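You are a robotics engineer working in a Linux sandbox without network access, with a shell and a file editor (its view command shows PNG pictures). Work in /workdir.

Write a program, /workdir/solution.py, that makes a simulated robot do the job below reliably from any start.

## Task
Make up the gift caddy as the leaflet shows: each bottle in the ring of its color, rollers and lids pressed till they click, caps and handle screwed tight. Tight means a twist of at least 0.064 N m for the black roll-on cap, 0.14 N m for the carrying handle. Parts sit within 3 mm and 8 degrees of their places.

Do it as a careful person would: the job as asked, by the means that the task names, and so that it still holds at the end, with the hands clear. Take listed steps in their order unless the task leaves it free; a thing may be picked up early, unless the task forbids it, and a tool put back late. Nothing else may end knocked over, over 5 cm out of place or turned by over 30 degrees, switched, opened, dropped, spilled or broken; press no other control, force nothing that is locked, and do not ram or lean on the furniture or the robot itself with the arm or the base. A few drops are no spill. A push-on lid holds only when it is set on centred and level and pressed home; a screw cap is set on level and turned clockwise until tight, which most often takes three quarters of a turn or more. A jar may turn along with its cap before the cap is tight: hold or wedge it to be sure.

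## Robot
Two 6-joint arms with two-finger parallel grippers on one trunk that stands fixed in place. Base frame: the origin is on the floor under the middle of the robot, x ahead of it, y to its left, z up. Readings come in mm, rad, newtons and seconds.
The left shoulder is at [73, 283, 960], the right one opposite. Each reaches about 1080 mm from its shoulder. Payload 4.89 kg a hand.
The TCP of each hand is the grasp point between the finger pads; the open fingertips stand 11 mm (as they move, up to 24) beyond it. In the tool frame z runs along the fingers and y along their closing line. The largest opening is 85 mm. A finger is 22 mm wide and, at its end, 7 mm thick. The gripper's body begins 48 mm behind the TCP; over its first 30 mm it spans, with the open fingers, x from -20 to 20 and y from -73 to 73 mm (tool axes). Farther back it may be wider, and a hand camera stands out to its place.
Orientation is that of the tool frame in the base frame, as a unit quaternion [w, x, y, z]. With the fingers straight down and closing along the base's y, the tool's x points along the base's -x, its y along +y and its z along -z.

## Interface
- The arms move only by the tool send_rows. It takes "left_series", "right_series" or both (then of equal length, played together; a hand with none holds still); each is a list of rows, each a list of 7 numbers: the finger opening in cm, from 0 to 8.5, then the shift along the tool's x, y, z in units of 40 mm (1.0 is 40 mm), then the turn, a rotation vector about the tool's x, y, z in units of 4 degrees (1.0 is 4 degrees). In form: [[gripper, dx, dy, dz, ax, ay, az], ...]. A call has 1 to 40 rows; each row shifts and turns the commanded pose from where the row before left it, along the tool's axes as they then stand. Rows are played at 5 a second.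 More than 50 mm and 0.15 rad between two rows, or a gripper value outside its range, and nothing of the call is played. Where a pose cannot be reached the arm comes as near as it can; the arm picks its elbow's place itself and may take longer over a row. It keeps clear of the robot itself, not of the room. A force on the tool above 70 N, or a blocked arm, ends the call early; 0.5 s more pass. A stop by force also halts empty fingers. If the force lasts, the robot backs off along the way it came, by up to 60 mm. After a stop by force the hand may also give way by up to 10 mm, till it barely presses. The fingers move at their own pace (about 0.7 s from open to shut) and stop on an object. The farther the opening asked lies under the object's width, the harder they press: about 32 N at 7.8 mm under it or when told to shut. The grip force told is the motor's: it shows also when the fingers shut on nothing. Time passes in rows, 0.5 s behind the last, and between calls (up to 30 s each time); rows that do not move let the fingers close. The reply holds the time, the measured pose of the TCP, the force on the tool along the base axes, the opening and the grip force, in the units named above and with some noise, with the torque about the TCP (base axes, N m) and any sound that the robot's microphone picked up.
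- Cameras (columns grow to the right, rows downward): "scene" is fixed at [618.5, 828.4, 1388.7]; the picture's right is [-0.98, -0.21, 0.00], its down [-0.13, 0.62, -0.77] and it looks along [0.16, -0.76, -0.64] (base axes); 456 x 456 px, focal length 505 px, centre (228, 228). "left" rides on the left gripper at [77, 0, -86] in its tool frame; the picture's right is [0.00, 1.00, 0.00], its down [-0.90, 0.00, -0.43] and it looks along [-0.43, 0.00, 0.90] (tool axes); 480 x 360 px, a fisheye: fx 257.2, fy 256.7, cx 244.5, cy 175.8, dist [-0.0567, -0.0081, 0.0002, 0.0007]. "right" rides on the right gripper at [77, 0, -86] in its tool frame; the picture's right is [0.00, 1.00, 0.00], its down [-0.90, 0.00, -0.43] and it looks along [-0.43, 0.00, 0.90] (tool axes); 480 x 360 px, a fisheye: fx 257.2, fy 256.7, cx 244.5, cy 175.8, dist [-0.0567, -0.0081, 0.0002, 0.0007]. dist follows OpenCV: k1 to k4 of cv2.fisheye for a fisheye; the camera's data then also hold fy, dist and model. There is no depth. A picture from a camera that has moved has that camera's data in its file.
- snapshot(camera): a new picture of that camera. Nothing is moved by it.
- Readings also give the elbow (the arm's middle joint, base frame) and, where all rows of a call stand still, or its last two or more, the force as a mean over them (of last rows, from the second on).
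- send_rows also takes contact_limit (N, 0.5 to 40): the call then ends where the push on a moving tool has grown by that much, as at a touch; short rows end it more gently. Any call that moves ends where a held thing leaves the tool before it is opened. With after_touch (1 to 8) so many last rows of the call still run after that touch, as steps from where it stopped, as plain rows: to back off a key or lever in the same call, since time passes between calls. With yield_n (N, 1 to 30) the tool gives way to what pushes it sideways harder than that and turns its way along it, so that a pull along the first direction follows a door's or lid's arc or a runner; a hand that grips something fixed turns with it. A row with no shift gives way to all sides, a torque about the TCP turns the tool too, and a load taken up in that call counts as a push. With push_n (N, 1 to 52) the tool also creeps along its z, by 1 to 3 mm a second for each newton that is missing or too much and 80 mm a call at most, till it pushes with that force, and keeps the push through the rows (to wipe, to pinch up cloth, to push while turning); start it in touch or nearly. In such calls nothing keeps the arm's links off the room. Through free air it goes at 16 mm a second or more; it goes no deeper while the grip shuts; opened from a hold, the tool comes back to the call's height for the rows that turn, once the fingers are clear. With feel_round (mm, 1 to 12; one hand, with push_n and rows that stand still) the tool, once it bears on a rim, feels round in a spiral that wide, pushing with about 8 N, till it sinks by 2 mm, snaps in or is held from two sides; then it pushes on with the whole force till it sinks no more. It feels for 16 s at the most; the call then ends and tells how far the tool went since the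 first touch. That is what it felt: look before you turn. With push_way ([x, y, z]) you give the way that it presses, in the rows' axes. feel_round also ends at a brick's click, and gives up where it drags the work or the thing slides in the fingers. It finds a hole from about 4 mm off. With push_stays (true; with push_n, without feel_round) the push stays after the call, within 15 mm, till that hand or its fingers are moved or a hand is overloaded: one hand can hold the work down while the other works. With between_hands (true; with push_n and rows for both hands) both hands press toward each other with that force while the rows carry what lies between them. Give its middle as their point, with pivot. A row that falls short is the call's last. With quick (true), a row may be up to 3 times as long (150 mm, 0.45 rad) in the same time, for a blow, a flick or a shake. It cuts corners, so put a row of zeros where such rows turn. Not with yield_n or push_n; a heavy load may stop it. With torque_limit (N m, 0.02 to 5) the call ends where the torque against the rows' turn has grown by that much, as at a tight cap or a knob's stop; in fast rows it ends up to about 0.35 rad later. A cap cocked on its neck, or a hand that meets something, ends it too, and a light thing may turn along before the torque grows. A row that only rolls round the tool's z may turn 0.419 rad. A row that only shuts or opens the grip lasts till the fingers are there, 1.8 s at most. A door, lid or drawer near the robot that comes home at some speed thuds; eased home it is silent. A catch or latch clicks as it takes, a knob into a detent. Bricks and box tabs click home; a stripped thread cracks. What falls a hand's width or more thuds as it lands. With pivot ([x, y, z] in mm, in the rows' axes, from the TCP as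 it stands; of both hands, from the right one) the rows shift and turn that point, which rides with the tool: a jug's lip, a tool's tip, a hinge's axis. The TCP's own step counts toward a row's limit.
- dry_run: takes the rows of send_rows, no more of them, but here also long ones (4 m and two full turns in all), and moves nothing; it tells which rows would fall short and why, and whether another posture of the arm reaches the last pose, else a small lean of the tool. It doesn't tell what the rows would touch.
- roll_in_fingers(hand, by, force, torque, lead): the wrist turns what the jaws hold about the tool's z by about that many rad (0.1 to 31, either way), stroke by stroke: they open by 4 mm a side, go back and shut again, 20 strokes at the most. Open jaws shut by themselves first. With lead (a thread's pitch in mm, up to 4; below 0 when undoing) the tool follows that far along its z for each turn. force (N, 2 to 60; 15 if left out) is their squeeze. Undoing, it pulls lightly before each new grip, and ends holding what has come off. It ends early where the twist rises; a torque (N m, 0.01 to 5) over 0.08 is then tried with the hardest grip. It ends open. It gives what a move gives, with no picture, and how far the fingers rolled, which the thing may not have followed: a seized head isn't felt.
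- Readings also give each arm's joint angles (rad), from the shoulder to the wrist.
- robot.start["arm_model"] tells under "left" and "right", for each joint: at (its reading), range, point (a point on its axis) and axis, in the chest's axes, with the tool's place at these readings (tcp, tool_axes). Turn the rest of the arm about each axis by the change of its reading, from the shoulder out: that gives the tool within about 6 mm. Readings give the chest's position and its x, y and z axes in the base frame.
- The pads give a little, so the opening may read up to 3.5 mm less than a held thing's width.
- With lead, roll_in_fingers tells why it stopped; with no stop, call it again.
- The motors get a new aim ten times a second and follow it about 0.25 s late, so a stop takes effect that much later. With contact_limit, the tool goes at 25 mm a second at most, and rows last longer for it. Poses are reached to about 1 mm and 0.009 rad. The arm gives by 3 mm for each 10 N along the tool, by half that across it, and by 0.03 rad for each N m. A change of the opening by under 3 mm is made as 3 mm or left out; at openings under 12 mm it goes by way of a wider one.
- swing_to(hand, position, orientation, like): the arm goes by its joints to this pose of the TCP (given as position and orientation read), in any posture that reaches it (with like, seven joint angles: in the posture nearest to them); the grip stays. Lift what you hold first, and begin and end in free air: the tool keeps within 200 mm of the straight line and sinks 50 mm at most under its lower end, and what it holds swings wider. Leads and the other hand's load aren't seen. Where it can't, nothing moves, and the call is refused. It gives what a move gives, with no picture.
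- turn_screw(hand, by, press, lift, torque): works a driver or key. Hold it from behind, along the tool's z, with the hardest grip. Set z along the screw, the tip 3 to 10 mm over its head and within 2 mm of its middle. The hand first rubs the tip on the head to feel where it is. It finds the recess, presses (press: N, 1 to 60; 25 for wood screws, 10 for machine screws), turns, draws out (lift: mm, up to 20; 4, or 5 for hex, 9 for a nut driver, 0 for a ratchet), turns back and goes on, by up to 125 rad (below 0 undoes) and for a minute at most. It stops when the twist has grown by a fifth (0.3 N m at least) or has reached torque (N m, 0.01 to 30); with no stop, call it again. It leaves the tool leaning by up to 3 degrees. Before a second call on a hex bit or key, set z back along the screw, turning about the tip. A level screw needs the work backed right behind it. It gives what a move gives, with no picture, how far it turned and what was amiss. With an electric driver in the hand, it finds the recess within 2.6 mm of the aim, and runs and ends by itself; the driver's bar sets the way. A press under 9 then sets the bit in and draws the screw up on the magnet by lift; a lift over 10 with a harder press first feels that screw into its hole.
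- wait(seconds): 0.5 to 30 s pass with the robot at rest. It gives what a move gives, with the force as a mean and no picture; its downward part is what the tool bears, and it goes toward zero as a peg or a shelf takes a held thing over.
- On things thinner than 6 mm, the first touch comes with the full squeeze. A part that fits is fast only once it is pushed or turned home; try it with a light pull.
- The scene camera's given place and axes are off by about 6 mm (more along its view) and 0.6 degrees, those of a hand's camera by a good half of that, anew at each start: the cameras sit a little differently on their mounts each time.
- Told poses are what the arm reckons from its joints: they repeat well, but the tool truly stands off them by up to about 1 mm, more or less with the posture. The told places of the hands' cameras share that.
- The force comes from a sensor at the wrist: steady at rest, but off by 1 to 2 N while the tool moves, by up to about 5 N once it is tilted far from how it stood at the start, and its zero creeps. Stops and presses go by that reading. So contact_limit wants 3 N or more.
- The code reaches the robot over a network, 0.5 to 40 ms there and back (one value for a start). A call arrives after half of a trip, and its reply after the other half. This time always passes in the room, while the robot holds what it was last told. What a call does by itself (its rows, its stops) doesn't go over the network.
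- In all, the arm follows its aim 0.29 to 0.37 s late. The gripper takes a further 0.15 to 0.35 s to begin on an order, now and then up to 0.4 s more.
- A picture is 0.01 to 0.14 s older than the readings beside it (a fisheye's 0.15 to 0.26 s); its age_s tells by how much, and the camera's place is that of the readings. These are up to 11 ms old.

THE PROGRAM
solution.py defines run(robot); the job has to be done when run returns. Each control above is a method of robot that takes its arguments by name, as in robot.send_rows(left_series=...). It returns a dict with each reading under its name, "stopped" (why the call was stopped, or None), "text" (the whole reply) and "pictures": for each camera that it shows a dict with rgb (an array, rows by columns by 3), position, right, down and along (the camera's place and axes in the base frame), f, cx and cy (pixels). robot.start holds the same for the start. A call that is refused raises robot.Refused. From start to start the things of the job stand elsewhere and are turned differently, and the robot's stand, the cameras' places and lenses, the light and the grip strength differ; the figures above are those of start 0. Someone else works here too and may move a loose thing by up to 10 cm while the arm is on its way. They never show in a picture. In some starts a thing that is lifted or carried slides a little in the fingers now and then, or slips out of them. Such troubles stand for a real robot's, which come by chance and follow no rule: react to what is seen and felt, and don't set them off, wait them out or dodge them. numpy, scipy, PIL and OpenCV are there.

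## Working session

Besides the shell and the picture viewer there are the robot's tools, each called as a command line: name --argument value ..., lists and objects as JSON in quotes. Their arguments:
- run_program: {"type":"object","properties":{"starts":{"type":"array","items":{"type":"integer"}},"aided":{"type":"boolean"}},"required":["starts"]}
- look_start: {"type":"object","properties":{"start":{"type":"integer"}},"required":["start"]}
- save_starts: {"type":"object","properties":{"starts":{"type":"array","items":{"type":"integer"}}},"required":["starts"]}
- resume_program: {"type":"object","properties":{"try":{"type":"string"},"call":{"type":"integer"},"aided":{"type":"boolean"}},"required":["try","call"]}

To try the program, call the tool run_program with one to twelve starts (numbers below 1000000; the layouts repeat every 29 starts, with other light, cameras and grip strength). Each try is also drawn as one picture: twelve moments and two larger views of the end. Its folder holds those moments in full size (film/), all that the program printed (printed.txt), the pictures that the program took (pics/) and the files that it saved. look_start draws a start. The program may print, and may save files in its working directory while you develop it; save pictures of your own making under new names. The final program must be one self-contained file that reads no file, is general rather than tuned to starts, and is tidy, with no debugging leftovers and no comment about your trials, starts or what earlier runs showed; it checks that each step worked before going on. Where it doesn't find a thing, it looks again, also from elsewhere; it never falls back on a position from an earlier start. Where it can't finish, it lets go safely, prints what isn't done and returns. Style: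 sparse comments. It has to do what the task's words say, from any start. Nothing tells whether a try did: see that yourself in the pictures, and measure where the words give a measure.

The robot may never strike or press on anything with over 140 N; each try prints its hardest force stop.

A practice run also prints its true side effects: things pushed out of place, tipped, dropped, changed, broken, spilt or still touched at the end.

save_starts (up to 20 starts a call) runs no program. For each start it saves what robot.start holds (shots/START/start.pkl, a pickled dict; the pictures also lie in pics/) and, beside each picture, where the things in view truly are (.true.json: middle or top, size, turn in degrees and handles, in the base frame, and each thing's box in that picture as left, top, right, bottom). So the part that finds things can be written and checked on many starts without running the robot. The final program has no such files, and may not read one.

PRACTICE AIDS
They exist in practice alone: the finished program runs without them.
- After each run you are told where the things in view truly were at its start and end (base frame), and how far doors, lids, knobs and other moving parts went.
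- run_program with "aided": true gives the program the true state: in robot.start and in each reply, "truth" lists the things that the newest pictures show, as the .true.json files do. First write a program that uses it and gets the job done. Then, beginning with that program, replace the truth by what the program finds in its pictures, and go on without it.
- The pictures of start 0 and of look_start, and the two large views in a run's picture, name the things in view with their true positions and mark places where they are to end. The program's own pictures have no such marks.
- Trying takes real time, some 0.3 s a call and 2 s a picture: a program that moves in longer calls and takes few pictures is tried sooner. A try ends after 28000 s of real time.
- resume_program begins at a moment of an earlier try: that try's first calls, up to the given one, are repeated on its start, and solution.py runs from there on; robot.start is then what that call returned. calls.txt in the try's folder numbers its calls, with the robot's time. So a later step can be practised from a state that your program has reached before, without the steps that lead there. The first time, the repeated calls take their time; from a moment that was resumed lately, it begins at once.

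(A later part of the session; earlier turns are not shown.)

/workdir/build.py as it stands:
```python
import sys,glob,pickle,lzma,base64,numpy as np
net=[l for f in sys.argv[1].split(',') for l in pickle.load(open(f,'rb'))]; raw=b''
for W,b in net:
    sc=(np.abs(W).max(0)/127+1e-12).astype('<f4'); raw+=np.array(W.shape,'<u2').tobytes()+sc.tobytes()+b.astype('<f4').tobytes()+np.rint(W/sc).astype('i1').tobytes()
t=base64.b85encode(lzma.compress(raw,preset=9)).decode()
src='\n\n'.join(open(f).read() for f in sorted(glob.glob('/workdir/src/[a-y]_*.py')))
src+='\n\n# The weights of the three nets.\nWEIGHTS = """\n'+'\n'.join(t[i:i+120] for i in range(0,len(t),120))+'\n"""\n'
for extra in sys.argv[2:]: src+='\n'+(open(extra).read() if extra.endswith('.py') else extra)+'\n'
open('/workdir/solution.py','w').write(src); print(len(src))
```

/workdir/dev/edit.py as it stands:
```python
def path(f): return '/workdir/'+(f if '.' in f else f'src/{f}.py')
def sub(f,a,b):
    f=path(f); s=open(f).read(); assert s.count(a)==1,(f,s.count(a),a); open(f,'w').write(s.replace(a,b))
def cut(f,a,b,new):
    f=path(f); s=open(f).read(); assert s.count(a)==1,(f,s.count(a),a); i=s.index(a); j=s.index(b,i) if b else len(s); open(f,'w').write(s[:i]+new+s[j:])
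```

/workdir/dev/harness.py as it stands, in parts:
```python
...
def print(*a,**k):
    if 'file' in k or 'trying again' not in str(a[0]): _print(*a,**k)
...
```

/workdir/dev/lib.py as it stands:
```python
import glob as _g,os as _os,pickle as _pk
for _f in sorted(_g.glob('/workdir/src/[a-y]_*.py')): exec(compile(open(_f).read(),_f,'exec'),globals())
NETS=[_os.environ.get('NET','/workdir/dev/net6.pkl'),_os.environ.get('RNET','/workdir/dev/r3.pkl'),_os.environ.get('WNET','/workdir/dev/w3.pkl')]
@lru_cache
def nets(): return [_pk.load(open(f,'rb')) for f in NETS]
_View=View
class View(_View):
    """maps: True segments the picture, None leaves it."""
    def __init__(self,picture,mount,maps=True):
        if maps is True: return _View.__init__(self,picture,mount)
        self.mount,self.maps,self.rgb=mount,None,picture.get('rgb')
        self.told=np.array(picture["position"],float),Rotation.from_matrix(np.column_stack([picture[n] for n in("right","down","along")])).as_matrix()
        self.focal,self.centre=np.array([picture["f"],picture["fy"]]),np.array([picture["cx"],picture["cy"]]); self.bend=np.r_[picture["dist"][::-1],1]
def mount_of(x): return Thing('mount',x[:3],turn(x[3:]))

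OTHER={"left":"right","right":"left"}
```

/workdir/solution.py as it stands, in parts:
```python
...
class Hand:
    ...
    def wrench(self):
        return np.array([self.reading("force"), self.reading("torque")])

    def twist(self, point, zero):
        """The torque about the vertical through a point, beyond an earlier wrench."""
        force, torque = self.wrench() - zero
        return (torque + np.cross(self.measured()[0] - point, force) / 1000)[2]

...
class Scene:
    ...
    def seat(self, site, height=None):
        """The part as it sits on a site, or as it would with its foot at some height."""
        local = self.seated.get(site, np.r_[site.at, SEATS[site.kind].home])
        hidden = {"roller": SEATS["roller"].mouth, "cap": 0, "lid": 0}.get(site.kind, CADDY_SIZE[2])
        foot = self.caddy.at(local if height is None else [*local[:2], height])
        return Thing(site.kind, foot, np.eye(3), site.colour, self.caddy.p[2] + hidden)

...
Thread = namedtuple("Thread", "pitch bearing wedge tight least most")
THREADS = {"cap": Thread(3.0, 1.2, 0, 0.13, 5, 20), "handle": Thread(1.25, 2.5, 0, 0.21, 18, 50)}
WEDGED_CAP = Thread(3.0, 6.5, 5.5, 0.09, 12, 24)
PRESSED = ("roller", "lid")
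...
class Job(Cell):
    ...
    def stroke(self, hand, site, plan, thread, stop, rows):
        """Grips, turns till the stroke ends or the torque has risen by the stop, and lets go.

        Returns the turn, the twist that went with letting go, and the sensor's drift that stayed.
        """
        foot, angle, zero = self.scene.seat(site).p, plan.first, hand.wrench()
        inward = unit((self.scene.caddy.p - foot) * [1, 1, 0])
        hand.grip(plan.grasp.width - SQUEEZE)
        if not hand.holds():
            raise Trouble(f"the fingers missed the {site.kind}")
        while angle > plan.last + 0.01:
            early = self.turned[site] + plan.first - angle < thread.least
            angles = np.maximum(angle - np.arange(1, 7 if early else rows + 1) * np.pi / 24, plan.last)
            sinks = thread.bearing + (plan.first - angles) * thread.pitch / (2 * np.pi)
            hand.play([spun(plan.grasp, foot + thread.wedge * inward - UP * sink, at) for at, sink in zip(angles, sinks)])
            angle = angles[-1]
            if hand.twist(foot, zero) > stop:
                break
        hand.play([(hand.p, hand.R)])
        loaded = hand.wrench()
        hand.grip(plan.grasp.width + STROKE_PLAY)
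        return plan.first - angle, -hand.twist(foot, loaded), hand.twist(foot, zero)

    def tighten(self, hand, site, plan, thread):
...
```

```bash
cd /workdir/dev; export OPENBLAS_NUM_THREADS=1; python - <<'E'
from edit import *
sub('g_job','WEDGED_CAP = Thread(3.0, 6.5, 5.5, 0.09, 12, 24)','WEDGED_CAP = Thread(3.0, 10, 5.5, 0.085, 12, 24)')
sub('g_job','''        Returns the turn, the twist that went with letting go, and the sensor's drift that stayed.
''','''        Returns the turn, the twist that went with letting go, and the sensor's drift that stayed.
        A wedged bottle creeps as soon as the hand rests, so there the twist is the mean while turning.
''')
sub('g_job','''        foot, angle, zero = self.scene.seat(site).p, plan.first, hand.wrench()
''','''        foot, angle, zero, twists = self.scene.seat(site).p, plan.first, hand.wrench(), []
''')
sub('g_job','''            if hand.twist(foot, zero) > stop:
''','''            twists.append(hand.twist(foot, zero))
            if twists[-1] > stop:
''')
sub('g_job','''        return plan.first - angle, -hand.twist(foot, loaded), hand.twist(foot, zero)
''','''        drift = hand.twist(foot, zero)
        return plan.first - angle, np.mean(twists) - drift if thread.wedge else -hand.twist(foot, loaded), drift
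''')
E
python fake.py 58 | tail -2; cd ..; python build.py dev/net6.pkl,dev/r3.pkl,dev/w3.pkl; python -c "import solution"; python -m pyflakes solution.py 2>&1 | head -5; mkdir -p dev/src_038; cp src/*.py dev/src_038/; cp solution.py dev/sol_038.py; grep -c "harness\|RESUME" solution.py
```

```text
The caddy is made up.
58 calls 559 sim 1208 cpu 48 layovers rh strokes 2.1 2.1 1.2 1.2 5.2 detours 3 0
576743
python3.13: No module named pyflakes
0
```

run_program --starts '[179,184,189,161,162,163,164,165,166,167,168,169]' --aided false

```text
start 179: the program ran to its end; ended at 1912 s after 1154 calls; force stops 0; side effects: none; picture: runs/038_start179/film.png
truly, at the start (base frame, mm): caddy block middle [782.0, -65.0, 752.0], turned 147.0 degrees; lavender roll-on bottle middle [903.0, 228.0, 787.0], turned 114.0 degrees; tea tree roll-on bottle middle [914.0, 334.0, 787.0], turned 145.0 degrees; rose roll-on bottle middle [947.0, 173.0, 777.0], turned -76.0 degrees; citrus roll-on bottle middle [961.0, 234.0, 777.0], turned 132.0 degrees; honey balm pot middle [948.0, -314.0, 762.0], turned 114.0 degrees; honey balm pot middle [813.0, -325.0, 767.0], turned -90.0 degrees; honey balm pot middle [792.0, -488.0, 757.0], turned -122.0 degrees; small honey dipper middle [893.0, -275.0, 794.0], turned -90.0 degrees; ball roller middle [829.0, 201.0, 758.0], turned 36.0 degrees; black roll-on cap middle [722.0, 377.0, 755.0], turned -119.0 degrees; ball roller middle [752.0, 269.0, 758.0], turned -3.0 degrees; black roll-on cap middle [797.0, 374.0, 753.0], turned 180.0 degrees; ball roller middle [771.0, 198.0, 758.0], turned -58.0 degrees; black roll-on cap middle [858.0, 381.0, 755.0], turned 161.0 degrees; ball roller middle [733.0, 141.0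, 765.0], turned -90.0 degrees
truly, at the end (base frame, mm): caddy block middle [782.0, -65.0, 752.0], turned 147.0 degrees; lavender roll-on bottle middle [828.0, -149.0, 786.0], turned 83.0 degrees; tea tree roll-on bottle middle [781.0, -120.0, 786.0], turned 101.0 degrees; rose roll-on bottle middle [734.0, -88.0, 786.0], turned -106.0 degrees; citrus roll-on bottle middle [687.0, -59.0, 786.0], turned 102.0 degrees; honey balm pot middle [747.0, 13.0, 766.0], turned 144.0 degrees; honey balm pot middle [867.0, -65.0, 766.0], turned -76.0 degrees; honey balm pot middle [808.0, -26.0, 766.0], turned -63.0 degrees; small honey dipper middle [707.0, -13.0, 794.0], turned -56.0 degrees; black roll-on cap middle [781.0, -120.0, 827.0], turned 28.0 degrees; black roll-on cap middle [734.0, -88.0, 827.0], turned -53.0 degrees; black roll-on cap middle [828.0, -149.0, 827.0], turned -52.0 degrees; black roll-on cap middle [687.0, -59.0, 827.0], turned 11.0 degrees; gold balm lid middle [867.0, -65.0, 781.0], turned 179.0 degrees; gold balm lid middle [808.0, -26.0, 781.0], turned -75.0 degrees; gold balm lid middle [747.0, 13.0, 781.0], turned -58.0 degrees
the dipper is not where it was; trying again
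the dipper is not where it was; trying again
The caddy is made up.

start 184: the program ran to its end; ended at 2233 s after 1420 calls; force stops 0; side effects: none; picture: runs/038_start184/film.png
truly, at the start (base frame, mm): caddy block middle [821.0, 49.0, 752.0], turned 20.0 degrees; lavender roll-on bottle middle [968.0, 308.0, 777.0], turned 7.0 degrees; tea tree roll-on bottle middle [819.0, 469.0, 777.0], turned 54.0 degrees; rose roll-on bottle middle [960.0, 248.0, 777.0], turned -107.0 degrees; citrus roll-on bottle middle [943.0, 385.0, 777.0], turned -153.0 degrees; honey balm pot middle [833.0, -208.0, 767.0], turned 30.0 degrees; honey balm pot middle [655.0, -216.0, 757.0], turned 93.0 degrees; honey balm pot middle [734.0, -376.0, 757.0], turned 99.0 degrees; small honey dipper middle [893.0, -175.0, 794.0], turned -90.0 degrees; ball roller middle [721.0, 479.0, 748.0], turned 141.0 degrees; black roll-on cap middle [843.0, 290.0, 765.0], turned -115.0 degrees; ball roller middle [752.0, 336.0, 758.0], turned 100.0 degrees; black roll-on cap middle [706.0, 304.0, 765.0], turned 84.0 degrees; ball roller middle [880.0, 464.0, 748.0], turned -13.0 degrees; black roll-on cap middle [773.0, 466.0, 755.0], turned -86.0 degrees; ball roller middle [790.0, 143.0, 748.0], turned -68.0 degrees
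truly, at the end (base frame, mm): caddy block middle [822.0, 48.0, 752.0], turned 20.0 degrees; lavender roll-on bottle middle [727.0, 63.0, 786.0], turned 13.0 degrees; tea tree roll-on bottle middle [780.0, 81.0, 786.0], turned 23.0 degrees; rose roll-on bottle middle [831.0, 101.0, 786.0], turned -125.0 degrees; citrus roll-on bottle middle [885.0, 122.0, 786.0], turned 175.0 degrees; honey balm pot middle [837.0, 6.0, 766.0], turned 44.0 degrees; honey balm pot middle [771.0, -20.0, 766.0], turned 108.0 degrees; honey balm pot middle [905.0, 30.0, 766.0], turned 157.0 degrees; small honey dipper middle [909.0, 78.0, 794.0], turned -52.0 degrees; black roll-on cap middle [831.0, 101.0, 827.0], turned 48.0 degrees; black roll-on cap middle [727.0, 63.0, 827.0], turned -98.0 degrees; black roll-on cap middle [885.0, 122.0, 827.0], turned -5.0 degrees; black roll-on cap middle [780.0, 81.0, 827.0], turned 116.0 degrees; gold balm lid middle [771.0, -20.0, 781.0], turned -86.0 degrees; gold balm lid middle [905.0, 30.0, 781.0], turned -78.0 degrees; gold balm lid middle [837.0, 6.0, 781.0], turned 5.0 degrees
the roller does not find its seat; trying again
the roller does not find its seat; trying again
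the roller is not where it was; trying again
The caddy is made up.

start 189: the program ran to its end; ended at 2430 s after 1412 calls; force stops 0; side effects: none; picture: runs/038_start189/film.png
truly, at the start (base frame, mm): caddy block middle [839.0, -55.0, 752.0], turned -93.0 degrees; lavender roll-on bottle middle [980.0, 260.0, 753.0], turned 87.0 degrees; tea tree roll-on bottle middle [752.0, 401.0, 753.0], turned 0.0 degrees; rose roll-on bottle middle [948.0, 212.0, 777.0], turned 44.0 degrees; citrus roll-on bottle middle [981.0, 186.0, 753.0], turned -89.0 degrees; honey balm pot middle [813.0, -250.0, 767.0], turned -90.0 degrees; honey balm pot middle [964.0, -320.0, 757.0], turned 63.0 degrees; honey balm pot middle [785.0, -486.0, 757.0], turned -118.0 degrees; small honey dipper middle [893.0, -275.0, 794.0], turned -90.0 degrees; ball roller middle [767.0, 306.0, 758.0], turned -62.0 degrees; black roll-on cap middle [839.0, 277.0, 765.0], turned -89.0 degrees; ball roller middle [877.0, 370.0, 748.0], turned 145.0 degrees; black roll-on cap middle [803.0, 376.0, 755.0], turned -55.0 degrees; ball roller middle [752.0, 207.0, 758.0], turned 50.0 degrees; black roll-on cap middle [862.0, 223.0, 765.0], turned -42.0 degrees; ball roller middle [810.0, 101.0, 750.0], turned -167.0 degrees
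truly, at the end (base frame, mm): caddy block middle [839.0, -56.0, 752.0], turned -93.0 degrees; lavender roll-on bottle middle [891.0, 26.0, 786.0], turned 86.0 degrees; tea tree roll-on bottle middle [887.0, -30.0, 786.0], turned -50.0 degrees; rose roll-on bottle middle [884.0, -86.0, 786.0], turned -8.0 degrees; citrus roll-on bottle middle [881.0, -142.0, 786.0], turned -81.0 degrees; honey balm pot middle [797.0, 18.0, 766.0], turned -73.0 degrees; honey balm pot middle [793.0, -53.0, 766.0], turned 78.0 degrees; honey balm pot middle [790.0, -125.0, 766.0], turned -95.0 degrees; small honey dipper middle [831.0, -147.0, 794.0], turned -73.0 degrees; black roll-on cap middle [887.0, -30.0, 827.0], turned 71.0 degrees; black roll-on cap middle [884.0, -86.0, 827.0], turned 91.0 degrees; black roll-on cap middle [881.0, -142.0, 827.0], turned 93.0 degrees; black roll-on cap middle [891.0, 26.0, 827.0], turned -44.0 degrees; gold balm lid middle [797.0, 18.0, 781.0], turned -127.0 degrees; gold balm lid middle [793.0, -53.0, 781.0], turned 34.0 degrees; gold balm lid middle [790.0, -125.0, 781.0], turned -60.0 degrees
the cap slipped out of the fingers; trying again
the pot slipped out of the fingers; trying again
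the handle does not find its seat; trying again
The caddy is made up.

start 161: the program ran to its end; ended at 2059 s after 1213 calls; force stops 0; side effects: none; picture: runs/038_start161/film.png
truly, at the start (base frame, mm): caddy block middle [731.0, -63.0, 752.0], turned -86.0 degrees; lavender roll-on bottle middle [950.0, 210.0, 777.0], turned -102.0 degrees; tea tree roll-on bottle middle [908.0, 385.0, 753.0], turned -177.0 degrees; rose roll-on bottle middle [954.0, 147.0, 777.0], turned 17.0 degrees; citrus roll-on bottle middle [975.0, 255.0, 753.0], turned -93.0 degrees; honey balm pot middle [813.0, -250.0, 767.0], turned -90.0 degrees; honey balm pot middle [813.0, -325.0, 767.0], turned -90.0 degrees; honey balm pot middle [813.0, -400.0, 767.0], turned -90.0 degrees; small honey dipper middle [893.0, -275.0, 794.0], turned -90.0 degrees; ball roller middle [866.0, 231.0, 758.0], turned -146.0 degrees; black roll-on cap middle [776.0, 218.0, 765.0], turned 165.0 degrees; ball roller middle [730.0, 356.0, 748.0], turned 75.0 degrees; black roll-on cap middle [719.0, 384.0, 755.0], turned 170.0 degrees; ball roller middle [848.0, 277.0, 758.0], turned 157.0 degrees; black roll-on cap middle [825.0, 225.0, 765.0], turned -121.0 degrees; ball roller middle [733.0, 141.0, 765.0], turned -90.0 degrees
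truly, at the end (base frame, mm): caddy block middle [731.0, -63.0, 752.0], turned -86.0 degrees; lavender roll-on bottle middle [771.0, 24.0, 786.0], turned -110.0 degrees; tea tree roll-on bottle middle [776.0, -33.0, 786.0], turned -168.0 degrees; rose roll-on bottle middle [780.0, -88.0, 786.0], turned -16.0 degrees; citrus roll-on bottle middle [782.0, -144.0, 786.0], turned -113.0 degrees; honey balm pot middle [685.0, -66.0, 766.0], turned -33.0 degrees; honey balm pot middle [691.0, -137.0, 766.0], turned -57.0 degrees; honey balm pot middle [681.0, 6.0, 766.0], turned -45.0 degrees; small honey dipper middle [734.0, -155.0, 794.0], turned -87.0 degrees; black roll-on cap middle [780.0, -88.0, 827.0], turned -37.0 degrees; black roll-on cap middle [782.0, -144.0, 827.0], turned -44.0 degrees; black roll-on cap middle [771.0, 24.0, 827.0], turned 53.0 degrees; black roll-on cap middle [776.0, -33.0, 827.0], turned -179.0 degrees; gold balm lid middle [685.0, -66.0, 781.0], turned 37.0 degrees; gold balm lid middle [681.0, 6.0, 781.0], turned 68.0 degrees; gold balm lid middle [691.0, -137.0, 781.0], turned -174.0 degrees
the bottle slipped out of the fingers; trying again
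The caddy is made up.

start 162: the program ran to its end; ended at 1889 s after 1074 calls; force stops 0; side effects: none; picture: runs/038_start162/film.png
truly, at the start (base frame, mm): caddy block middle [786.0, -2.0, 752.0], turned 119.0 degrees; lavender roll-on bottle middle [886.0, 247.0, 787.0], turned -90.0 degrees; tea tree roll-on bottle middle [813.0, 431.0, 777.0], turned -77.0 degrees; rose roll-on bottle middle [951.0, 184.0, 777.0], turned -53.0 degrees; citrus roll-on bottle middle [916.0, 299.0, 787.0], turned 23.0 degrees; honey balm pot middle [835.0, -193.0, 767.0], turned -34.0 degrees; honey balm pot middle [813.0, -275.0, 767.0], turned -90.0 degrees; honey balm pot middle [780.0, -388.0, 767.0], turned 164.0 degrees; small honey dipper middle [893.0, -225.0, 794.0], turned -90.0 degrees; ball roller middle [772.0, 298.0, 758.0], turned 59.0 degrees; black roll-on cap middle [699.0, 264.0, 765.0], turned 3.0 degrees; ball roller middle [892.0, 415.0, 748.0], turned -94.0 degrees; black roll-on cap middle [769.0, 374.0, 765.0], turned 177.0 degrees; ball roller middle [772.0, 264.0, 758.0], turned 6.0 degrees; black roll-on cap middle [808.0, 247.0, 765.0], turned -90.0 degrees; ball roller middle [733.0, 191.0, 765.0], turned -90.0 degrees
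truly, at the end (base frame, mm): caddy block middle [787.0, -2.0, 752.0], turned 119.0 degrees; lavender roll-on bottle middle [788.0, -98.0, 786.0], turned -123.0 degrees; tea tree roll-on bottle middle [760.0, -49.0, 786.0], turned -124.0 degrees; rose roll-on bottle middle [733.0, 1.0, 786.0], turned -71.0 degrees; citrus roll-on bottle middle [706.0, 49.0, 786.0], turned 7.0 degrees; honey balm pot middle [792.0, 84.0, 766.0], turned -3.0 degrees; honey balm pot middle [827.0, 20.0, 766.0], turned 180.0 degrees; small honey dipper middle [744.0, 79.0, 794.0], turned -63.0 degrees; black roll-on cap middle [788.0, -98.0, 827.0], turned -180.0 degrees; black roll-on cap middle [760.0, -49.0, 827.0], turned -30.0 degrees; black roll-on cap middle [706.0, 49.0, 827.0], turned 108.0 degrees; black roll-on cap middle [733.0, 1.0, 827.0], turned 88.0 degrees; gold balm lid middle [862.0, -43.0, 781.0], turned 80.0 degrees; gold balm lid middle [827.0, 20.0, 781.0], turned 21.0 degrees; gold balm lid middle [792.0, 84.0, 781.0], turned 168.0 degrees; carrying handle middle [787.0, -2.0, 820.0], turned -125.0 degrees
the cap is not where it was; trying again
the handle is not where it was; trying again
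The caddy is made up.

start 163: the program ran to its end; ended at 2033 s after 1200 calls; force stops 0; side effects: none; picture: runs/038_start163/film.png
truly, at the start (base frame, mm): caddy block middle [806.0, 39.0, 752.0], turned -88.0 degrees; lavender roll-on bottle middle [886.0, 297.0, 787.0], turned -90.0 degrees; tea tree roll-on bottle middle [819.0, 483.0, 753.0], turned 2.0 degrees; rose roll-on bottle middle [977.0, 285.0, 763.0], turned -89.0 degrees; citrus roll-on bottle middle [968.0, 384.0, 777.0], turned -129.0 degrees; honey balm pot middle [966.0, -231.0, 757.0], turned -81.0 degrees; honey balm pot middle [795.0, -229.0, 767.0], turned -89.0 degrees; honey balm pot middle [796.0, -304.0, 767.0], turned -89.0 degrees; small honey dipper middle [874.0, -178.0, 794.0], turned -89.0 degrees; ball roller middle [795.0, 472.0, 750.0], turned -116.0 degrees; black roll-on cap middle [852.0, 485.0, 755.0], turned -93.0 degrees; ball roller middle [775.0, 393.0, 758.0], turned 36.0 degrees; black roll-on cap middle [833.0, 362.0, 765.0], turned -40.0 degrees; ball roller middle [702.0, 307.0, 758.0], turned 58.0 degrees; black roll-on cap middle [808.0, 297.0, 765.0], turned -90.0 degrees; ball roller middle [757.0, 193.0, 748.0], turned 124.0 degrees
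truly, at the end (base frame, mm): caddy block middle [806.0, 40.0, 752.0], turned -88.0 degrees; lavender roll-on bottle middle [848.0, 126.0, 786.0], turned -112.0 degrees; tea tree roll-on bottle middle [851.0, 69.0, 786.0], turned -39.0 degrees; rose roll-on bottle middle [852.0, 14.0, 786.0], turned -84.0 degrees; citrus roll-on bottle middle [855.0, -42.0, 786.0], turned -179.0 degrees; honey balm pot middle [763.0, -34.0, 766.0], turned -64.0 degrees; honey balm pot middle [760.0, 38.0, 766.0], turned -60.0 degrees; honey balm pot middle [758.0, 111.0, 766.0], turned -60.0 degrees; small honey dipper middle [806.0, -52.0, 794.0], turned -75.0 degrees; black roll-on cap middle [852.0, 14.0, 827.0], turned 59.0 degrees; black roll-on cap middle [851.0, 69.0, 827.0], turned 124.0 degrees; black roll-on cap middle [848.0, 126.0, 827.0], turned 90.0 degrees; black roll-on cap middle [855.0, -42.0, 827.0], turned -160.0 degrees; gold balm lid middle [758.0, 111.0, 781.0], turned -72.0 degrees; gold balm lid middle [763.0, -34.0, 781.0], turned -75.0 degrees; gold balm lid middle [760.0, 38.0, 782.0], turned -27.0 degrees
The caddy is made up.

start 164: the program ran to its end; ended at 2165 s after 1262 calls; force stops 0; side effects: none; picture: runs/038_start164/film.png
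truly, at the start (base frame, mm): caddy block middle [734.0, 76.0, 752.0], turned 169.0 degrees; lavender roll-on bottle middle [960.0, 275.0, 777.0], turned -80.0 degrees; tea tree roll-on bottle middle [796.0, 411.0, 787.0], turned -150.0 degrees; rose roll-on bottle middle [918.0, 256.0, 787.0], turned 2.0 degrees; citrus roll-on bottle middle [950.0, 385.0, 777.0], turned 66.0 degrees; honey balm pot middle [813.0, -150.0, 767.0], turned -90.0 degrees; honey balm pot middle [813.0, -225.0, 767.0], turned -90.0 degrees; honey balm pot middle [747.0, -394.0, 757.0], turned 139.0 degrees; small honey dipper middle [893.0, -175.0, 794.0], turned -90.0 degrees; ball roller middle [771.0, 466.0, 748.0], turned -136.0 degrees; black roll-on cap middle [813.0, 469.0, 755.0], turned 119.0 degrees; ball roller middle [777.0, 306.0, 758.0], turned 12.0 degrees; black roll-on cap middle [851.0, 319.0, 765.0], turned 100.0 degrees; ball roller middle [870.0, 462.0, 748.0], turned -5.0 degrees; black roll-on cap middle [917.0, 462.0, 755.0], turned 114.0 degrees; ball roller middle [840.0, 200.0, 748.0], turned -67.0 degrees
truly, at the end (base frame, mm): caddy block middle [734.0, 76.0, 752.0], turned 169.0 degrees; lavender roll-on bottle middle [808.0, 16.0, 786.0], turned -116.0 degrees; tea tree roll-on bottle middle [753.0, 26.0, 786.0], turned -179.0 degrees; rose roll-on bottle middle [697.0, 37.0, 786.0], turned -15.0 degrees; citrus roll-on bottle middle [643.0, 46.0, 786.0], turned 40.0 degrees; honey balm pot middle [813.0, 108.0, 766.0], turned -74.0 degrees; honey balm pot middle [742.0, 121.0, 766.0], turned -61.0 degrees; honey balm pot middle [673.0, 134.0, 766.0], turned -131.0 degrees; small honey dipper middle [645.0, 96.0, 794.0], turned -51.0 degrees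; black roll-on cap middle [697.0, 37.0, 827.0], turned -145.0 degrees; black roll-on cap middle [753.0, 26.0, 827.0], turned -95.0 degrees; black roll-on cap middle [643.0, 46.0, 827.0], turned -156.0 degrees; black roll-on cap middle [808.0, 16.0, 827.0], turned -6.0 degrees; gold balm lid middle [813.0, 108.0, 781.0], turned 108.0 degrees; gold balm lid middle [673.0, 134.0, 781.0], turned 63.0 degrees; gold balm lid middle [742.0, 121.0, 781.0], turned -161.0 degrees
the dipper is not where it was; trying again
the dipper is not where it was; trying again
the dipper is not where it was; trying again
the dipper is not where it was; trying again
the dipper is not where it was; trying again
The caddy is made up.

start 165: the program ran to its end; ended at 1929 s after 1180 calls; force stops 0; side effects: none; picture: runs/038_start165/film.png
truly, at the start (base frame, mm): caddy block middle [810.0, 20.0, 752.0], turned -3.0 degrees; lavender roll-on bottle middle [887.0, 256.0, 787.0], turned -85.0 degrees; tea tree roll-on bottle middle [782.0, 407.0, 777.0], turned 135.0 degrees; rose roll-on bottle middle [978.0, 268.0, 753.0], turned -85.0 degrees; citrus roll-on bottle middle [942.0, 328.0, 777.0], turned 166.0 degrees; honey balm pot middle [813.0, -200.0, 767.0], turned -90.0 degrees; honey balm pot middle [952.0, -238.0, 762.0], turned 88.0 degrees; honey balm pot middle [757.0, -327.0, 767.0], turned -163.0 degrees; small honey dipper middle [893.0, -225.0, 794.0], turned -90.0 degrees; ball roller middle [828.0, 266.0, 758.0], turned 33.0 degrees; black roll-on cap middle [785.0, 241.0, 765.0], turned -97.0 degrees; ball roller middle [709.0, 241.0, 758.0], turned -13.0 degrees; black roll-on cap middle [702.0, 347.0, 765.0], turned 122.0 degrees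; ball roller middle [728.0, 423.0, 748.0], turned -16.0 degrees; black roll-on cap middle [840.0, 372.0, 765.0], turned -109.0 degrees; ball roller middle [771.0, 124.0, 748.0], turned -142.0 degrees
truly, at the end (base frame, mm): caddy block middle [810.0, 20.0, 752.0], turned -3.0 degrees; lavender roll-on bottle middle [728.0, 69.0, 786.0], turned -99.0 degrees; tea tree roll-on bottle middle [785.0, 67.0, 786.0], turned 108.0 degrees; rose roll-on bottle middle [841.0, 64.0, 786.0], turned 153.0 degrees; citrus roll-on bottle middle [897.0, 61.0, 786.0], turned 149.0 degrees; honey balm pot middle [807.0, -27.0, 766.0], turned -88.0 degrees; honey balm pot middle [880.0, -30.0, 766.0], turned 94.0 degrees; honey balm pot middle [736.0, -23.0, 766.0], turned -147.0 degrees; small honey dipper middle [901.0, 12.0, 794.0], turned -47.0 degrees; black roll-on cap middle [841.0, 64.0, 827.0], turned 63.0 degrees; black roll-on cap middle [897.0, 61.0, 827.0], turned -62.0 degrees; black roll-on cap middle [728.0, 69.0, 827.0], turned 52.0 degrees; black roll-on cap middle [785.0, 67.0, 827.0], turned 89.0 degrees; gold balm lid middle [807.0, -27.0, 781.0], turned 19.0 degrees; gold balm lid middle [736.0, -23.0, 781.0], turned -160.0 degrees; gold balm lid middle [880.0, -30.0, 781.0], turned -113.0 degrees
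The caddy is made up.

start 166: the program ran to its end; ended at 2306 s after 1417 calls; force stops 0; side effects: none; picture: runs/038_start166/film.png
truly, at the start (base frame, mm): caddy block middle [804.0, -50.0, 752.0], turned -100.0 degrees; lavender roll-on bottle middle [977.0, 240.0, 787.0], turned -73.0 degrees; tea tree roll-on bottle middle [895.0, 362.0, 777.0], turned 68.0 degrees; rose roll-on bottle middle [975.0, 197.0, 787.0], turned 99.0 degrees; citrus roll-on bottle middle [936.0, 253.0, 787.0], turned -90.0 degrees; honey balm pot middle [823.0, -250.0, 767.0], turned -128.0 degrees; honey balm pot middle [904.0, -334.0, 767.0], turned 144.0 degrees; honey balm pot middle [831.0, -499.0, 757.0], turned -79.0 degrees; small honey dipper middle [956.0, -273.0, 794.0], turned -91.0 degrees; ball roller middle [769.0, 269.0, 758.0], turned 98.0 degrees; black roll-on cap middle [842.0, 254.0, 765.0], turned -95.0 degrees; ball roller middle [815.0, 330.0, 758.0], turned -1.0 degrees; black roll-on cap middle [848.0, 356.0, 755.0], turned -1.0 degrees; ball roller middle [951.0, 363.0, 748.0], turned 94.0 degrees; black roll-on cap middle [748.0, 384.0, 755.0], turned 41.0 degrees; ball roller middle [783.0, 141.0, 765.0], turned -90.0 degrees
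truly, at the end (base frame, mm): caddy block middle [804.0, -51.0, 752.0], turned -100.0 degrees; lavender roll-on bottle middle [864.0, 24.0, 786.0], turned -48.0 degrees; tea tree roll-on bottle middle [854.0, -31.0, 786.0], turned 1.0 degrees; rose roll-on bottle middle [844.0, -86.0, 786.0], turned 47.0 degrees; citrus roll-on bottle middle [835.0, -142.0, 786.0], turned -145.0 degrees; honey balm pot middle [771.0, 28.0, 766.0], turned -97.0 degrees; honey balm pot middle [758.0, -44.0, 766.0], turned 159.0 degrees; honey balm pot middle [747.0, -114.0, 766.0], turned -79.0 degrees; small honey dipper middle [786.0, -141.0, 794.0], turned -84.0 degrees; black roll-on cap middle [854.0, -31.0, 827.0], turned 57.0 degrees; black roll-on cap middle [844.0, -86.0, 827.0], turned 69.0 degrees; black roll-on cap middle [864.0, 24.0, 827.0], turned -163.0 degrees; black roll-on cap middle [835.0, -142.0, 827.0], turned 76.0 degrees; gold balm lid middle [771.0, 28.0, 781.0], turned 109.0 degrees; gold balm lid middle [758.0, -44.0, 781.0], turned -76.0 degrees; gold balm lid middle [747.0, -114.0, 781.0], turned 48.0 degrees
the cap is not where it was; trying again
the handle does not find its seat; trying again
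the handle does not find its seat; trying again
The caddy is made up.

start 167: the program ran to its end; ended at 2011 s after 1253 calls; force stops 0; side effects: none; picture: runs/038_start167/film.png
truly, at the start (base frame, mm): caddy block middle [802.0, -50.0, 752.0], turned -38.0 degrees; lavender roll-on bottle middle [966.0, 151.0, 765.0], turned -87.0 degrees; tea tree roll-on bottle middle [780.0, 288.0, 787.0], turned 92.0 degrees; rose roll-on bottle middle [963.0, 284.0, 777.0], turned 166.0 degrees; citrus roll-on bottle middle [920.0, 218.0, 787.0], turned 127.0 degrees; honey balm pot middle [794.0, -237.0, 767.0], turned -156.0 degrees; honey balm pot middle [953.0, -373.0, 757.0], turned 174.0 degrees; honey balm pot middle [830.0, -459.0, 763.0], turned 17.0 degrees; small honey dipper middle [893.0, -275.0, 794.0], turned -90.0 degrees; ball roller middle [805.0, 377.0, 748.0], turned -3.0 degrees; black roll-on cap middle [706.0, 377.0, 755.0], turned 0.0 degrees; ball roller middle [871.0, 366.0, 748.0], turned 59.0 degrees; black roll-on cap middle [847.0, 375.0, 753.0], turned 177.0 degrees; ball roller middle [845.0, 197.0, 758.0], turned 33.0 degrees; black roll-on cap middle [763.0, 220.0, 765.0], turned -142.0 degrees; ball roller middle [759.0, 122.0, 758.0], turned 66.0 degrees
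truly, at the end (base frame, mm): caddy block middle [803.0, -50.0, 752.0], turned -38.0 degrees; lavender roll-on bottle middle [766.0, 37.0, 786.0], turned -96.0 degrees; tea tree roll-on bottle middle [809.0, 2.0, 786.0], turned 81.0 degrees; rose roll-on bottle middle [853.0, -32.0, 786.0], turned 142.0 degrees; citrus roll-on bottle middle [898.0, -66.0, 786.0], turned 107.0 degrees; honey balm pot middle [718.0, -43.0, 766.0], turned -139.0 degrees; honey balm pot middle [775.0, -86.0, 766.0], turned -169.0 degrees; honey balm pot middle [832.0, -131.0, 766.0], turned 117.0 degrees; small honey dipper middle [874.0, -109.0, 794.0], turned -59.0 degrees; black roll-on cap middle [809.0, 2.0, 827.0], turned 152.0 degrees; black roll-on cap middle [898.0, -66.0, 827.0], turned -108.0 degrees; black roll-on cap middle [853.0, -32.0, 827.0], turned 14.0 degrees; black roll-on cap middle [766.0, 37.0, 827.0], turned 83.0 degrees; gold balm lid middle [718.0, -43.0, 781.0], turned 31.0 degrees; gold balm lid middle [775.0, -86.0, 781.0], turned -73.0 degrees; gold balm lid middle [832.0, -131.0, 781.0], turned -174.0 degrees
the cap is not where it was; trying again
The caddy is made up.

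start 168: the program ran to its end; ended at 2117 s after 1245 calls; force stops 0; side effects: none; picture: runs/038_start168/film.png
truly, at the start (base frame, mm): caddy block middle [828.0, 47.0, 752.0], turned -98.0 degrees; lavender roll-on bottle middle [974.0, 381.0, 753.0], turned -90.0 degrees; tea tree roll-on bottle middle [732.0, 454.0, 777.0], turned 139.0 degrees; rose roll-on bottle middle [972.0, 254.0, 771.0], turned 115.0 degrees; citrus roll-on bottle middle [982.0, 337.0, 753.0], turned -88.0 degrees; honey balm pot middle [800.0, -143.0, 767.0], turned -55.0 degrees; honey balm pot middle [720.0, -245.0, 767.0], turned 74.0 degrees; honey balm pot middle [821.0, -374.0, 757.0], turned 102.0 degrees; small honey dipper middle [893.0, -175.0, 794.0], turned -90.0 degrees; ball roller middle [753.0, 387.0, 758.0], turned -72.0 degrees; black roll-on cap middle [847.0, 455.0, 755.0], turned 90.0 degrees; ball roller middle [789.0, 434.0, 758.0], turned -27.0 degrees; black roll-on cap middle [764.0, 308.0, 765.0], turned -133.0 degrees; ball roller middle [841.0, 413.0, 758.0], turned -35.0 degrees; black roll-on cap middle [833.0, 298.0, 765.0], turned -21.0 degrees; ball roller middle [744.0, 113.0, 748.0], turned 106.0 degrees
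truly, at the end (base frame, mm): caddy block middle [828.0, 47.0, 752.0], turned -98.0 degrees; lavender roll-on bottle middle [884.0, 125.0, 786.0], turned -163.0 degrees; tea tree roll-on bottle middle [878.0, 69.0, 786.0], turned 81.0 degrees; rose roll-on bottle middle [871.0, 13.0, 786.0], turned 128.0 degrees; citrus roll-on bottle middle [863.0, -43.0, 786.0], turned -101.0 degrees; honey balm pot middle [792.0, 124.0, 766.0], turned -41.0 degrees; honey balm pot middle [782.0, 53.0, 766.0], turned 104.0 degrees; honey balm pot middle [773.0, -19.0, 766.0], turned 117.0 degrees; small honey dipper middle [813.0, -44.0, 794.0], turned -75.0 degrees; black roll-on cap middle [871.0, 13.0, 827.0], turned 170.0 degrees; black roll-on cap middle [884.0, 125.0, 827.0], turned 23.0 degrees; black roll-on cap middle [878.0, 69.0, 827.0], turned 144.0 degrees; black roll-on cap middle [863.0, -43.0, 827.0], turned -29.0 degrees; gold balm lid middle [782.0, 53.0, 781.0], turned 33.0 degrees; gold balm lid middle [792.0, 124.0, 781.0], turned 163.0 degrees; gold balm lid middle [773.0, -19.0, 781.0], turned 126.0 degrees
the roller is not where it was; trying again
The caddy is made up.

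start 169: the program ran to its end; ended at 2117 s after 1291 calls; force stops 0; side effects: none; picture: runs/038_start169/film.png
truly, at the start (base frame, mm): caddy block middle [812.0, -77.0, 752.0], turned 20.0 degrees; lavender roll-on bottle middle [981.0, 238.0, 753.0], turned -100.0 degrees; tea tree roll-on bottle middle [912.0, 332.0, 787.0], turned -75.0 degrees; rose roll-on bottle middle [978.0, 160.0, 753.0], turned 94.0 degrees; citrus roll-on bottle middle [967.0, 188.0, 777.0], turned 177.0 degrees; honey balm pot middle [772.0, -245.0, 767.0], turned 86.0 degrees; honey balm pot middle [656.0, -273.0, 757.0], turned 61.0 degrees; honey balm pot middle [779.0, -485.0, 757.0], turned 127.0 degrees; small honey dipper middle [893.0, -275.0, 794.0], turned -90.0 degrees; ball roller middle [892.0, 371.0, 748.0], turned -31.0 degrees; black roll-on cap middle [847.0, 302.0, 765.0], turned 90.0 degrees; ball roller middle [759.0, 377.0, 748.0], turned -163.0 degrees; black roll-on cap middle [801.0, 303.0, 765.0], turned 123.0 degrees; ball roller middle [712.0, 287.0, 758.0], turned -89.0 degrees; black roll-on cap middle [808.0, 197.0, 765.0], turned -90.0 degrees; ball roller middle [789.0, 123.0, 758.0], turned 0.0 degrees
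truly, at the end (base frame, mm): caddy block middle [812.0, -77.0, 752.0], turned 20.0 degrees; lavender roll-on bottle middle [717.0, -63.0, 786.0], turned 156.0 degrees; tea tree roll-on bottle middle [770.0, -44.0, 786.0], turned -114.0 degrees; rose roll-on bottle middle [823.0, -23.0, 786.0], turned -18.0 degrees; citrus roll-on bottle middle [875.0, -6.0, 786.0], turned 169.0 degrees; honey balm pot middle [828.0, -120.0, 766.0], turned 98.0 degrees; honey balm pot middle [761.0, -145.0, 766.0], turned 77.0 degrees; honey balm pot middle [895.0, -96.0, 766.0], turned 173.0 degrees; small honey dipper middle [899.0, -49.0, 794.0], turned -28.0 degrees; black roll-on cap middle [717.0, -63.0, 827.0], turned -124.0 degrees; black roll-on cap middle [823.0, -23.0, 827.0], turned -78.0 degrees; black roll-on cap middle [770.0, -44.0, 827.0], turned 77.0 degrees; black roll-on cap middle [875.0, -6.0, 827.0], turned 147.0 degrees; gold balm lid middle [828.0, -120.0, 781.0], turned -96.0 degrees; gold balm lid middle [761.0, -145.0, 781.0], turned -73.0 degrees; gold balm lid middle [895.0, -96.0, 781.0], turned -75.0 degrees
the bottle is not where it was; trying again
the bottle is not where it was; trying again
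the roller is not where it was; trying again
the dipper is not where it was; trying again
The caddy is made up.
```

```bash
cd /workdir; ls runs | grep '^038'; ls runs/038_start179; ls runs/038_start179/film; cmp solution.py dev/sol_038.py && echo same; wc solution.py; cat dev/sheet.py
```

```text
038_start161
038_start162
038_start163
038_start164
038_start165
038_start166
038_start167
038_start168
038_start169
038_start179
038_start184
038_start189
calls.txt
film
film.png
pics
printed.txt
solution.py
00_0s.png
01_54s.png
02_112s.png
03_182s.png
04_291s.png
05_446s.png
06_685s.png
07_847s.png
08_1045s.png
09_1290s.png
10_1591s.png
11_1912s.png
same
  5976  16487 576743 solution.py
# contact sheet: run, columns, indices; C=[x,y,z] S=mm crops round a point
import sys
from blind import *
E=pics(sys.argv[1]); cols=int(sys.argv[2]); I=[k for a in sys.argv[3:] for k in (range(int(a.split('-')[0]),int(a.split('-')[-1])+1))]; tiles=[]
for i in I:
    e=E[i]; im=rgb_of(e)
    if os.environ.get('C'):
        v=View.__new__(View); v.mount=Thing('mount',np.zeros(3),np.eye(3)); v.told=np.array(e['position']),np.column_stack([e[k] for k in('right','down','along')]); v.focal=np.array([e['f'],e['fy']]); v.centre=np.array([e['cx'],e['cy']]); v.bend=np.r_[e['dist'][::-1],1]
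        c=np.array(eval(os.environ['C']),float); S=float(os.environ.get('S',40)); a,b=across(unit(c-v.eye)); st=np.linspace(-S,S,240)[:,None]
        im=cv2.remap(im,v.pixels(c-st*a-st[:,None]*b).astype(np.float32),None,cv2.INTER_CUBIC)
    im=im.copy(); cv2.putText(im,'%d %s %.0f'%(i,e['hand'][0],e['t']),(3,14),0,.5,(255,0,0),1); tiles.append(im)
tiles+=[tiles[0]*0]*(-len(tiles)%cols)
Image.fromarray(np.vstack([np.hstack(tiles[k:k+cols]) for k in range(0,len(tiles),cols)])).save('/workdir/v/a.png')
```

View /workdir/runs/038_start179/film.png

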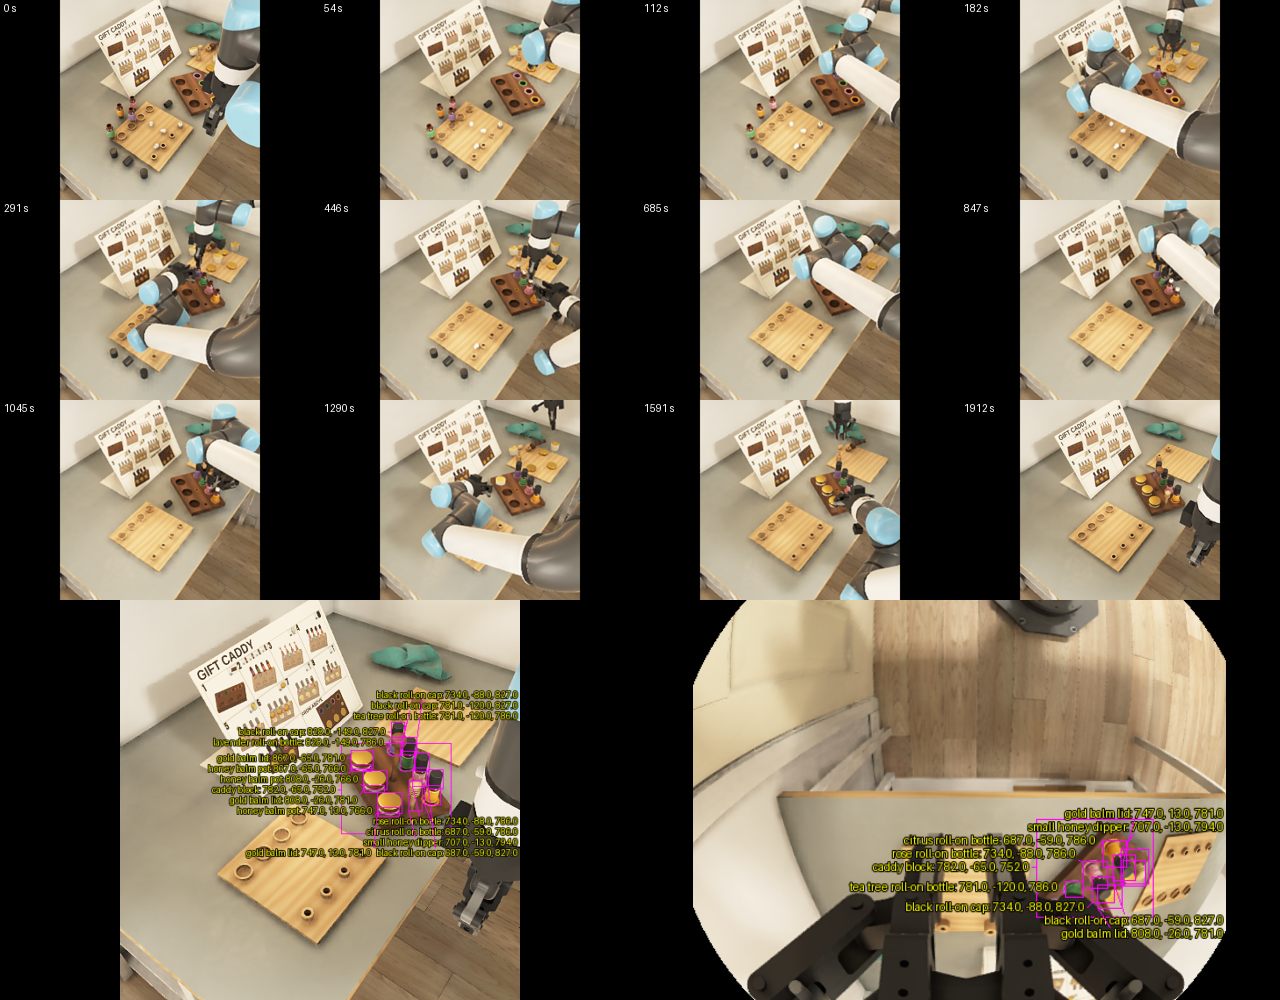

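```bash
cd /workdir; python -c "
from PIL import Image; import glob
print(Image.open('runs/038_start179/film.png').size, Image.open(glob.glob('runs/038_start179/film/11_*')[0]).size)"; tail -30 runs/038_start179/printed.txt; ls runs/038_start179/pics | tail -8; cat dev/blind.py | head -40
```

```text
(1280, 1000) (640, 400)
the dipper is not where it was; trying again
the dipper is not where it was; trying again
The caddy is made up.
987_right.json
987_right.png
996_left.json
996_left.png
997_right.json
997_right.png
998_left.json
998_left.png
# rebuilds views and the survey of a run that had no harness
from replay import *
def pics(run):
    fs=sorted((f for f in glob.glob(f'/workdir/runs/{run}/pics/*.png') if not os.path.basename(f).startswith('000_')),key=lambda f:int(os.path.basename(f).split('_')[0]))
    calls=[l.split() for l in open(f'/workdir/runs/{run}/calls.txt')]; snaps=[c for c in calls if c[-1]=='snapshot']
    assert len(snaps)==len(fs),(len(snaps),len(fs))
    return [dict(json.load(open(f[:-3]+'json')),file=f,hand='left' if 'left' in os.path.basename(f) else 'right',call=int(c[0]),t=float(c[1])) for f,c in zip(fs,snaps)]
def tool_of(e):
    c,s=np.cos(CAMERA_LEAN),np.sin(CAMERA_LEAN); A=np.array([[0,1,0],[-c,0,-s],[-s,0,c]]).T
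    R=Rotation.from_matrix(np.column_stack([e[k] for k in('right','down','along')])@A.T).as_matrix(); return np.array(e['position'])-R@CAMERA_AT,R
def rebuilt(run,n=18):
    E=pics(run); j=Job(FakeRobot({})); s=j.scene; M={h.name:h.mount for h in j.hands}
    V=lambda e:View(dict(e,rgb=rgb_of(e)),M[e['hand']])
    views=[V(e) for e in E[:n-6]]; close=[V(e) for e in E[n-6:n]]
    s.find_caddy(views); s.find_caddy(close)
    priors={s.caddy:ON_TABLE,**{h.mount:MOUNT for h in j.hands}}; pairs=[(s.caddy,v) for v in close+facing(s.caddy.p,views)]
    for h in j.hands:
        e=dict(json.load(open(f'/workdir/runs/{run}/pics/000_{h.name}.json')),file=f'/workdir/runs/{run}/pics/000_{h.name}.png',hand=h.name); v=V(e)
        for pad in pads(*tool_of(e),85.3): priors[pad]=FIXED; pairs.append((pad,v))
    adjust(priors,pairs,(12,9,7,5,3,2,2)); s.survey(views+close)
    return j,E,V
def show(t): return '%s %s axis %s'%(t.kind,t.middle.round(1),t.axis.round(2))
```

```bash
cd /workdir; export OPENBLAS_NUM_THREADS=1; grep -n "def audit" -A45 src/g_job.py | head -120; tail -25 runs/038_start179/calls.txt
```

```text
625:    def audit(self):
626-        """Looks at the finished parts once more. What no longer sits in its place is open again."""
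627-        views = [view for hand in self.hands for view in self.circle(hand, 2, (230, 270, 310), 40)]
628-        if not self.scene.track_caddy(views):
629-            raise CaddyMoved
630-        for site in SITES:
631-            if site in self.done and site.kind in ("cap", "lid", "dipper", "handle"):
632-                self.attempt(self.confirm, site, views, SEATS[site.kind].home, 8)
633-
634-    def assemble(self):
635-        for kind in PARTS:
636-            while site := self.next_site(kind):
637-                self.steps[site] += 1
638-                self.attempt(self.advance, site)
639-
640-    def work(self):
641-        if any(self.attempt(self.survey, turned) for turned in (0, 0.7, 1.4)):
642-            self.assemble()
643-            any(self.attempt(self.audit) for _ in range(2))
644-            self.assemble()
645-
646-    def finish(self):
647-        """Puts down what is still held, takes the hands clear and tells what is not done."""
648-        for hand in self.hands:
649-            with suppress(Trouble):
650-                if hand.load:
651-                    self.put_down(hand, None)
652-        for hand in self.hands:
653-            with suppress(Trouble):
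654-                self.park_all(hand, self.other(hand))
655-        missing = [title(site) for site in SITES if site not in self.done]
656-        print("Not done: " + ", ".join(missing) if missing else "The caddy is made up.")
657-
658-
659-def run(robot):
660-    job = Job(robot)
661-    try:
662-        job.work()
663-    finally:
664-        job.finish()
1130 1867.5 s send_rows
1131 1868.3 s send_rows
1132 1869.1 s send_rows
1133 1870.0 s send_rows
1134 1870.8 s send_rows
1135 1871.6 s send_rows
1136 1872.4 s send_rows
1137 1874.0 s send_rows
1138 1876.0 s send_rows
1139 1880.3 s send_rows
1140 1880.3 s snapshot
1141 1880.4 s snapshot
1142 1880.4 s snapshot
1143 1883.4 s send_rows
1144 1883.4 s snapshot
1145 1887.5 s send_rows
1146 1891.4 s send_rows
1147 1891.4 s snapshot
1148 1894.9 s send_rows
1149 1898.1 s send_rows
1150 1898.1 s snapshot
1151 1904.9 s send_rows
1152 1904.9 s snapshot
1153 1907.6 s send_rows
1154 1912.2 s send_rows
```

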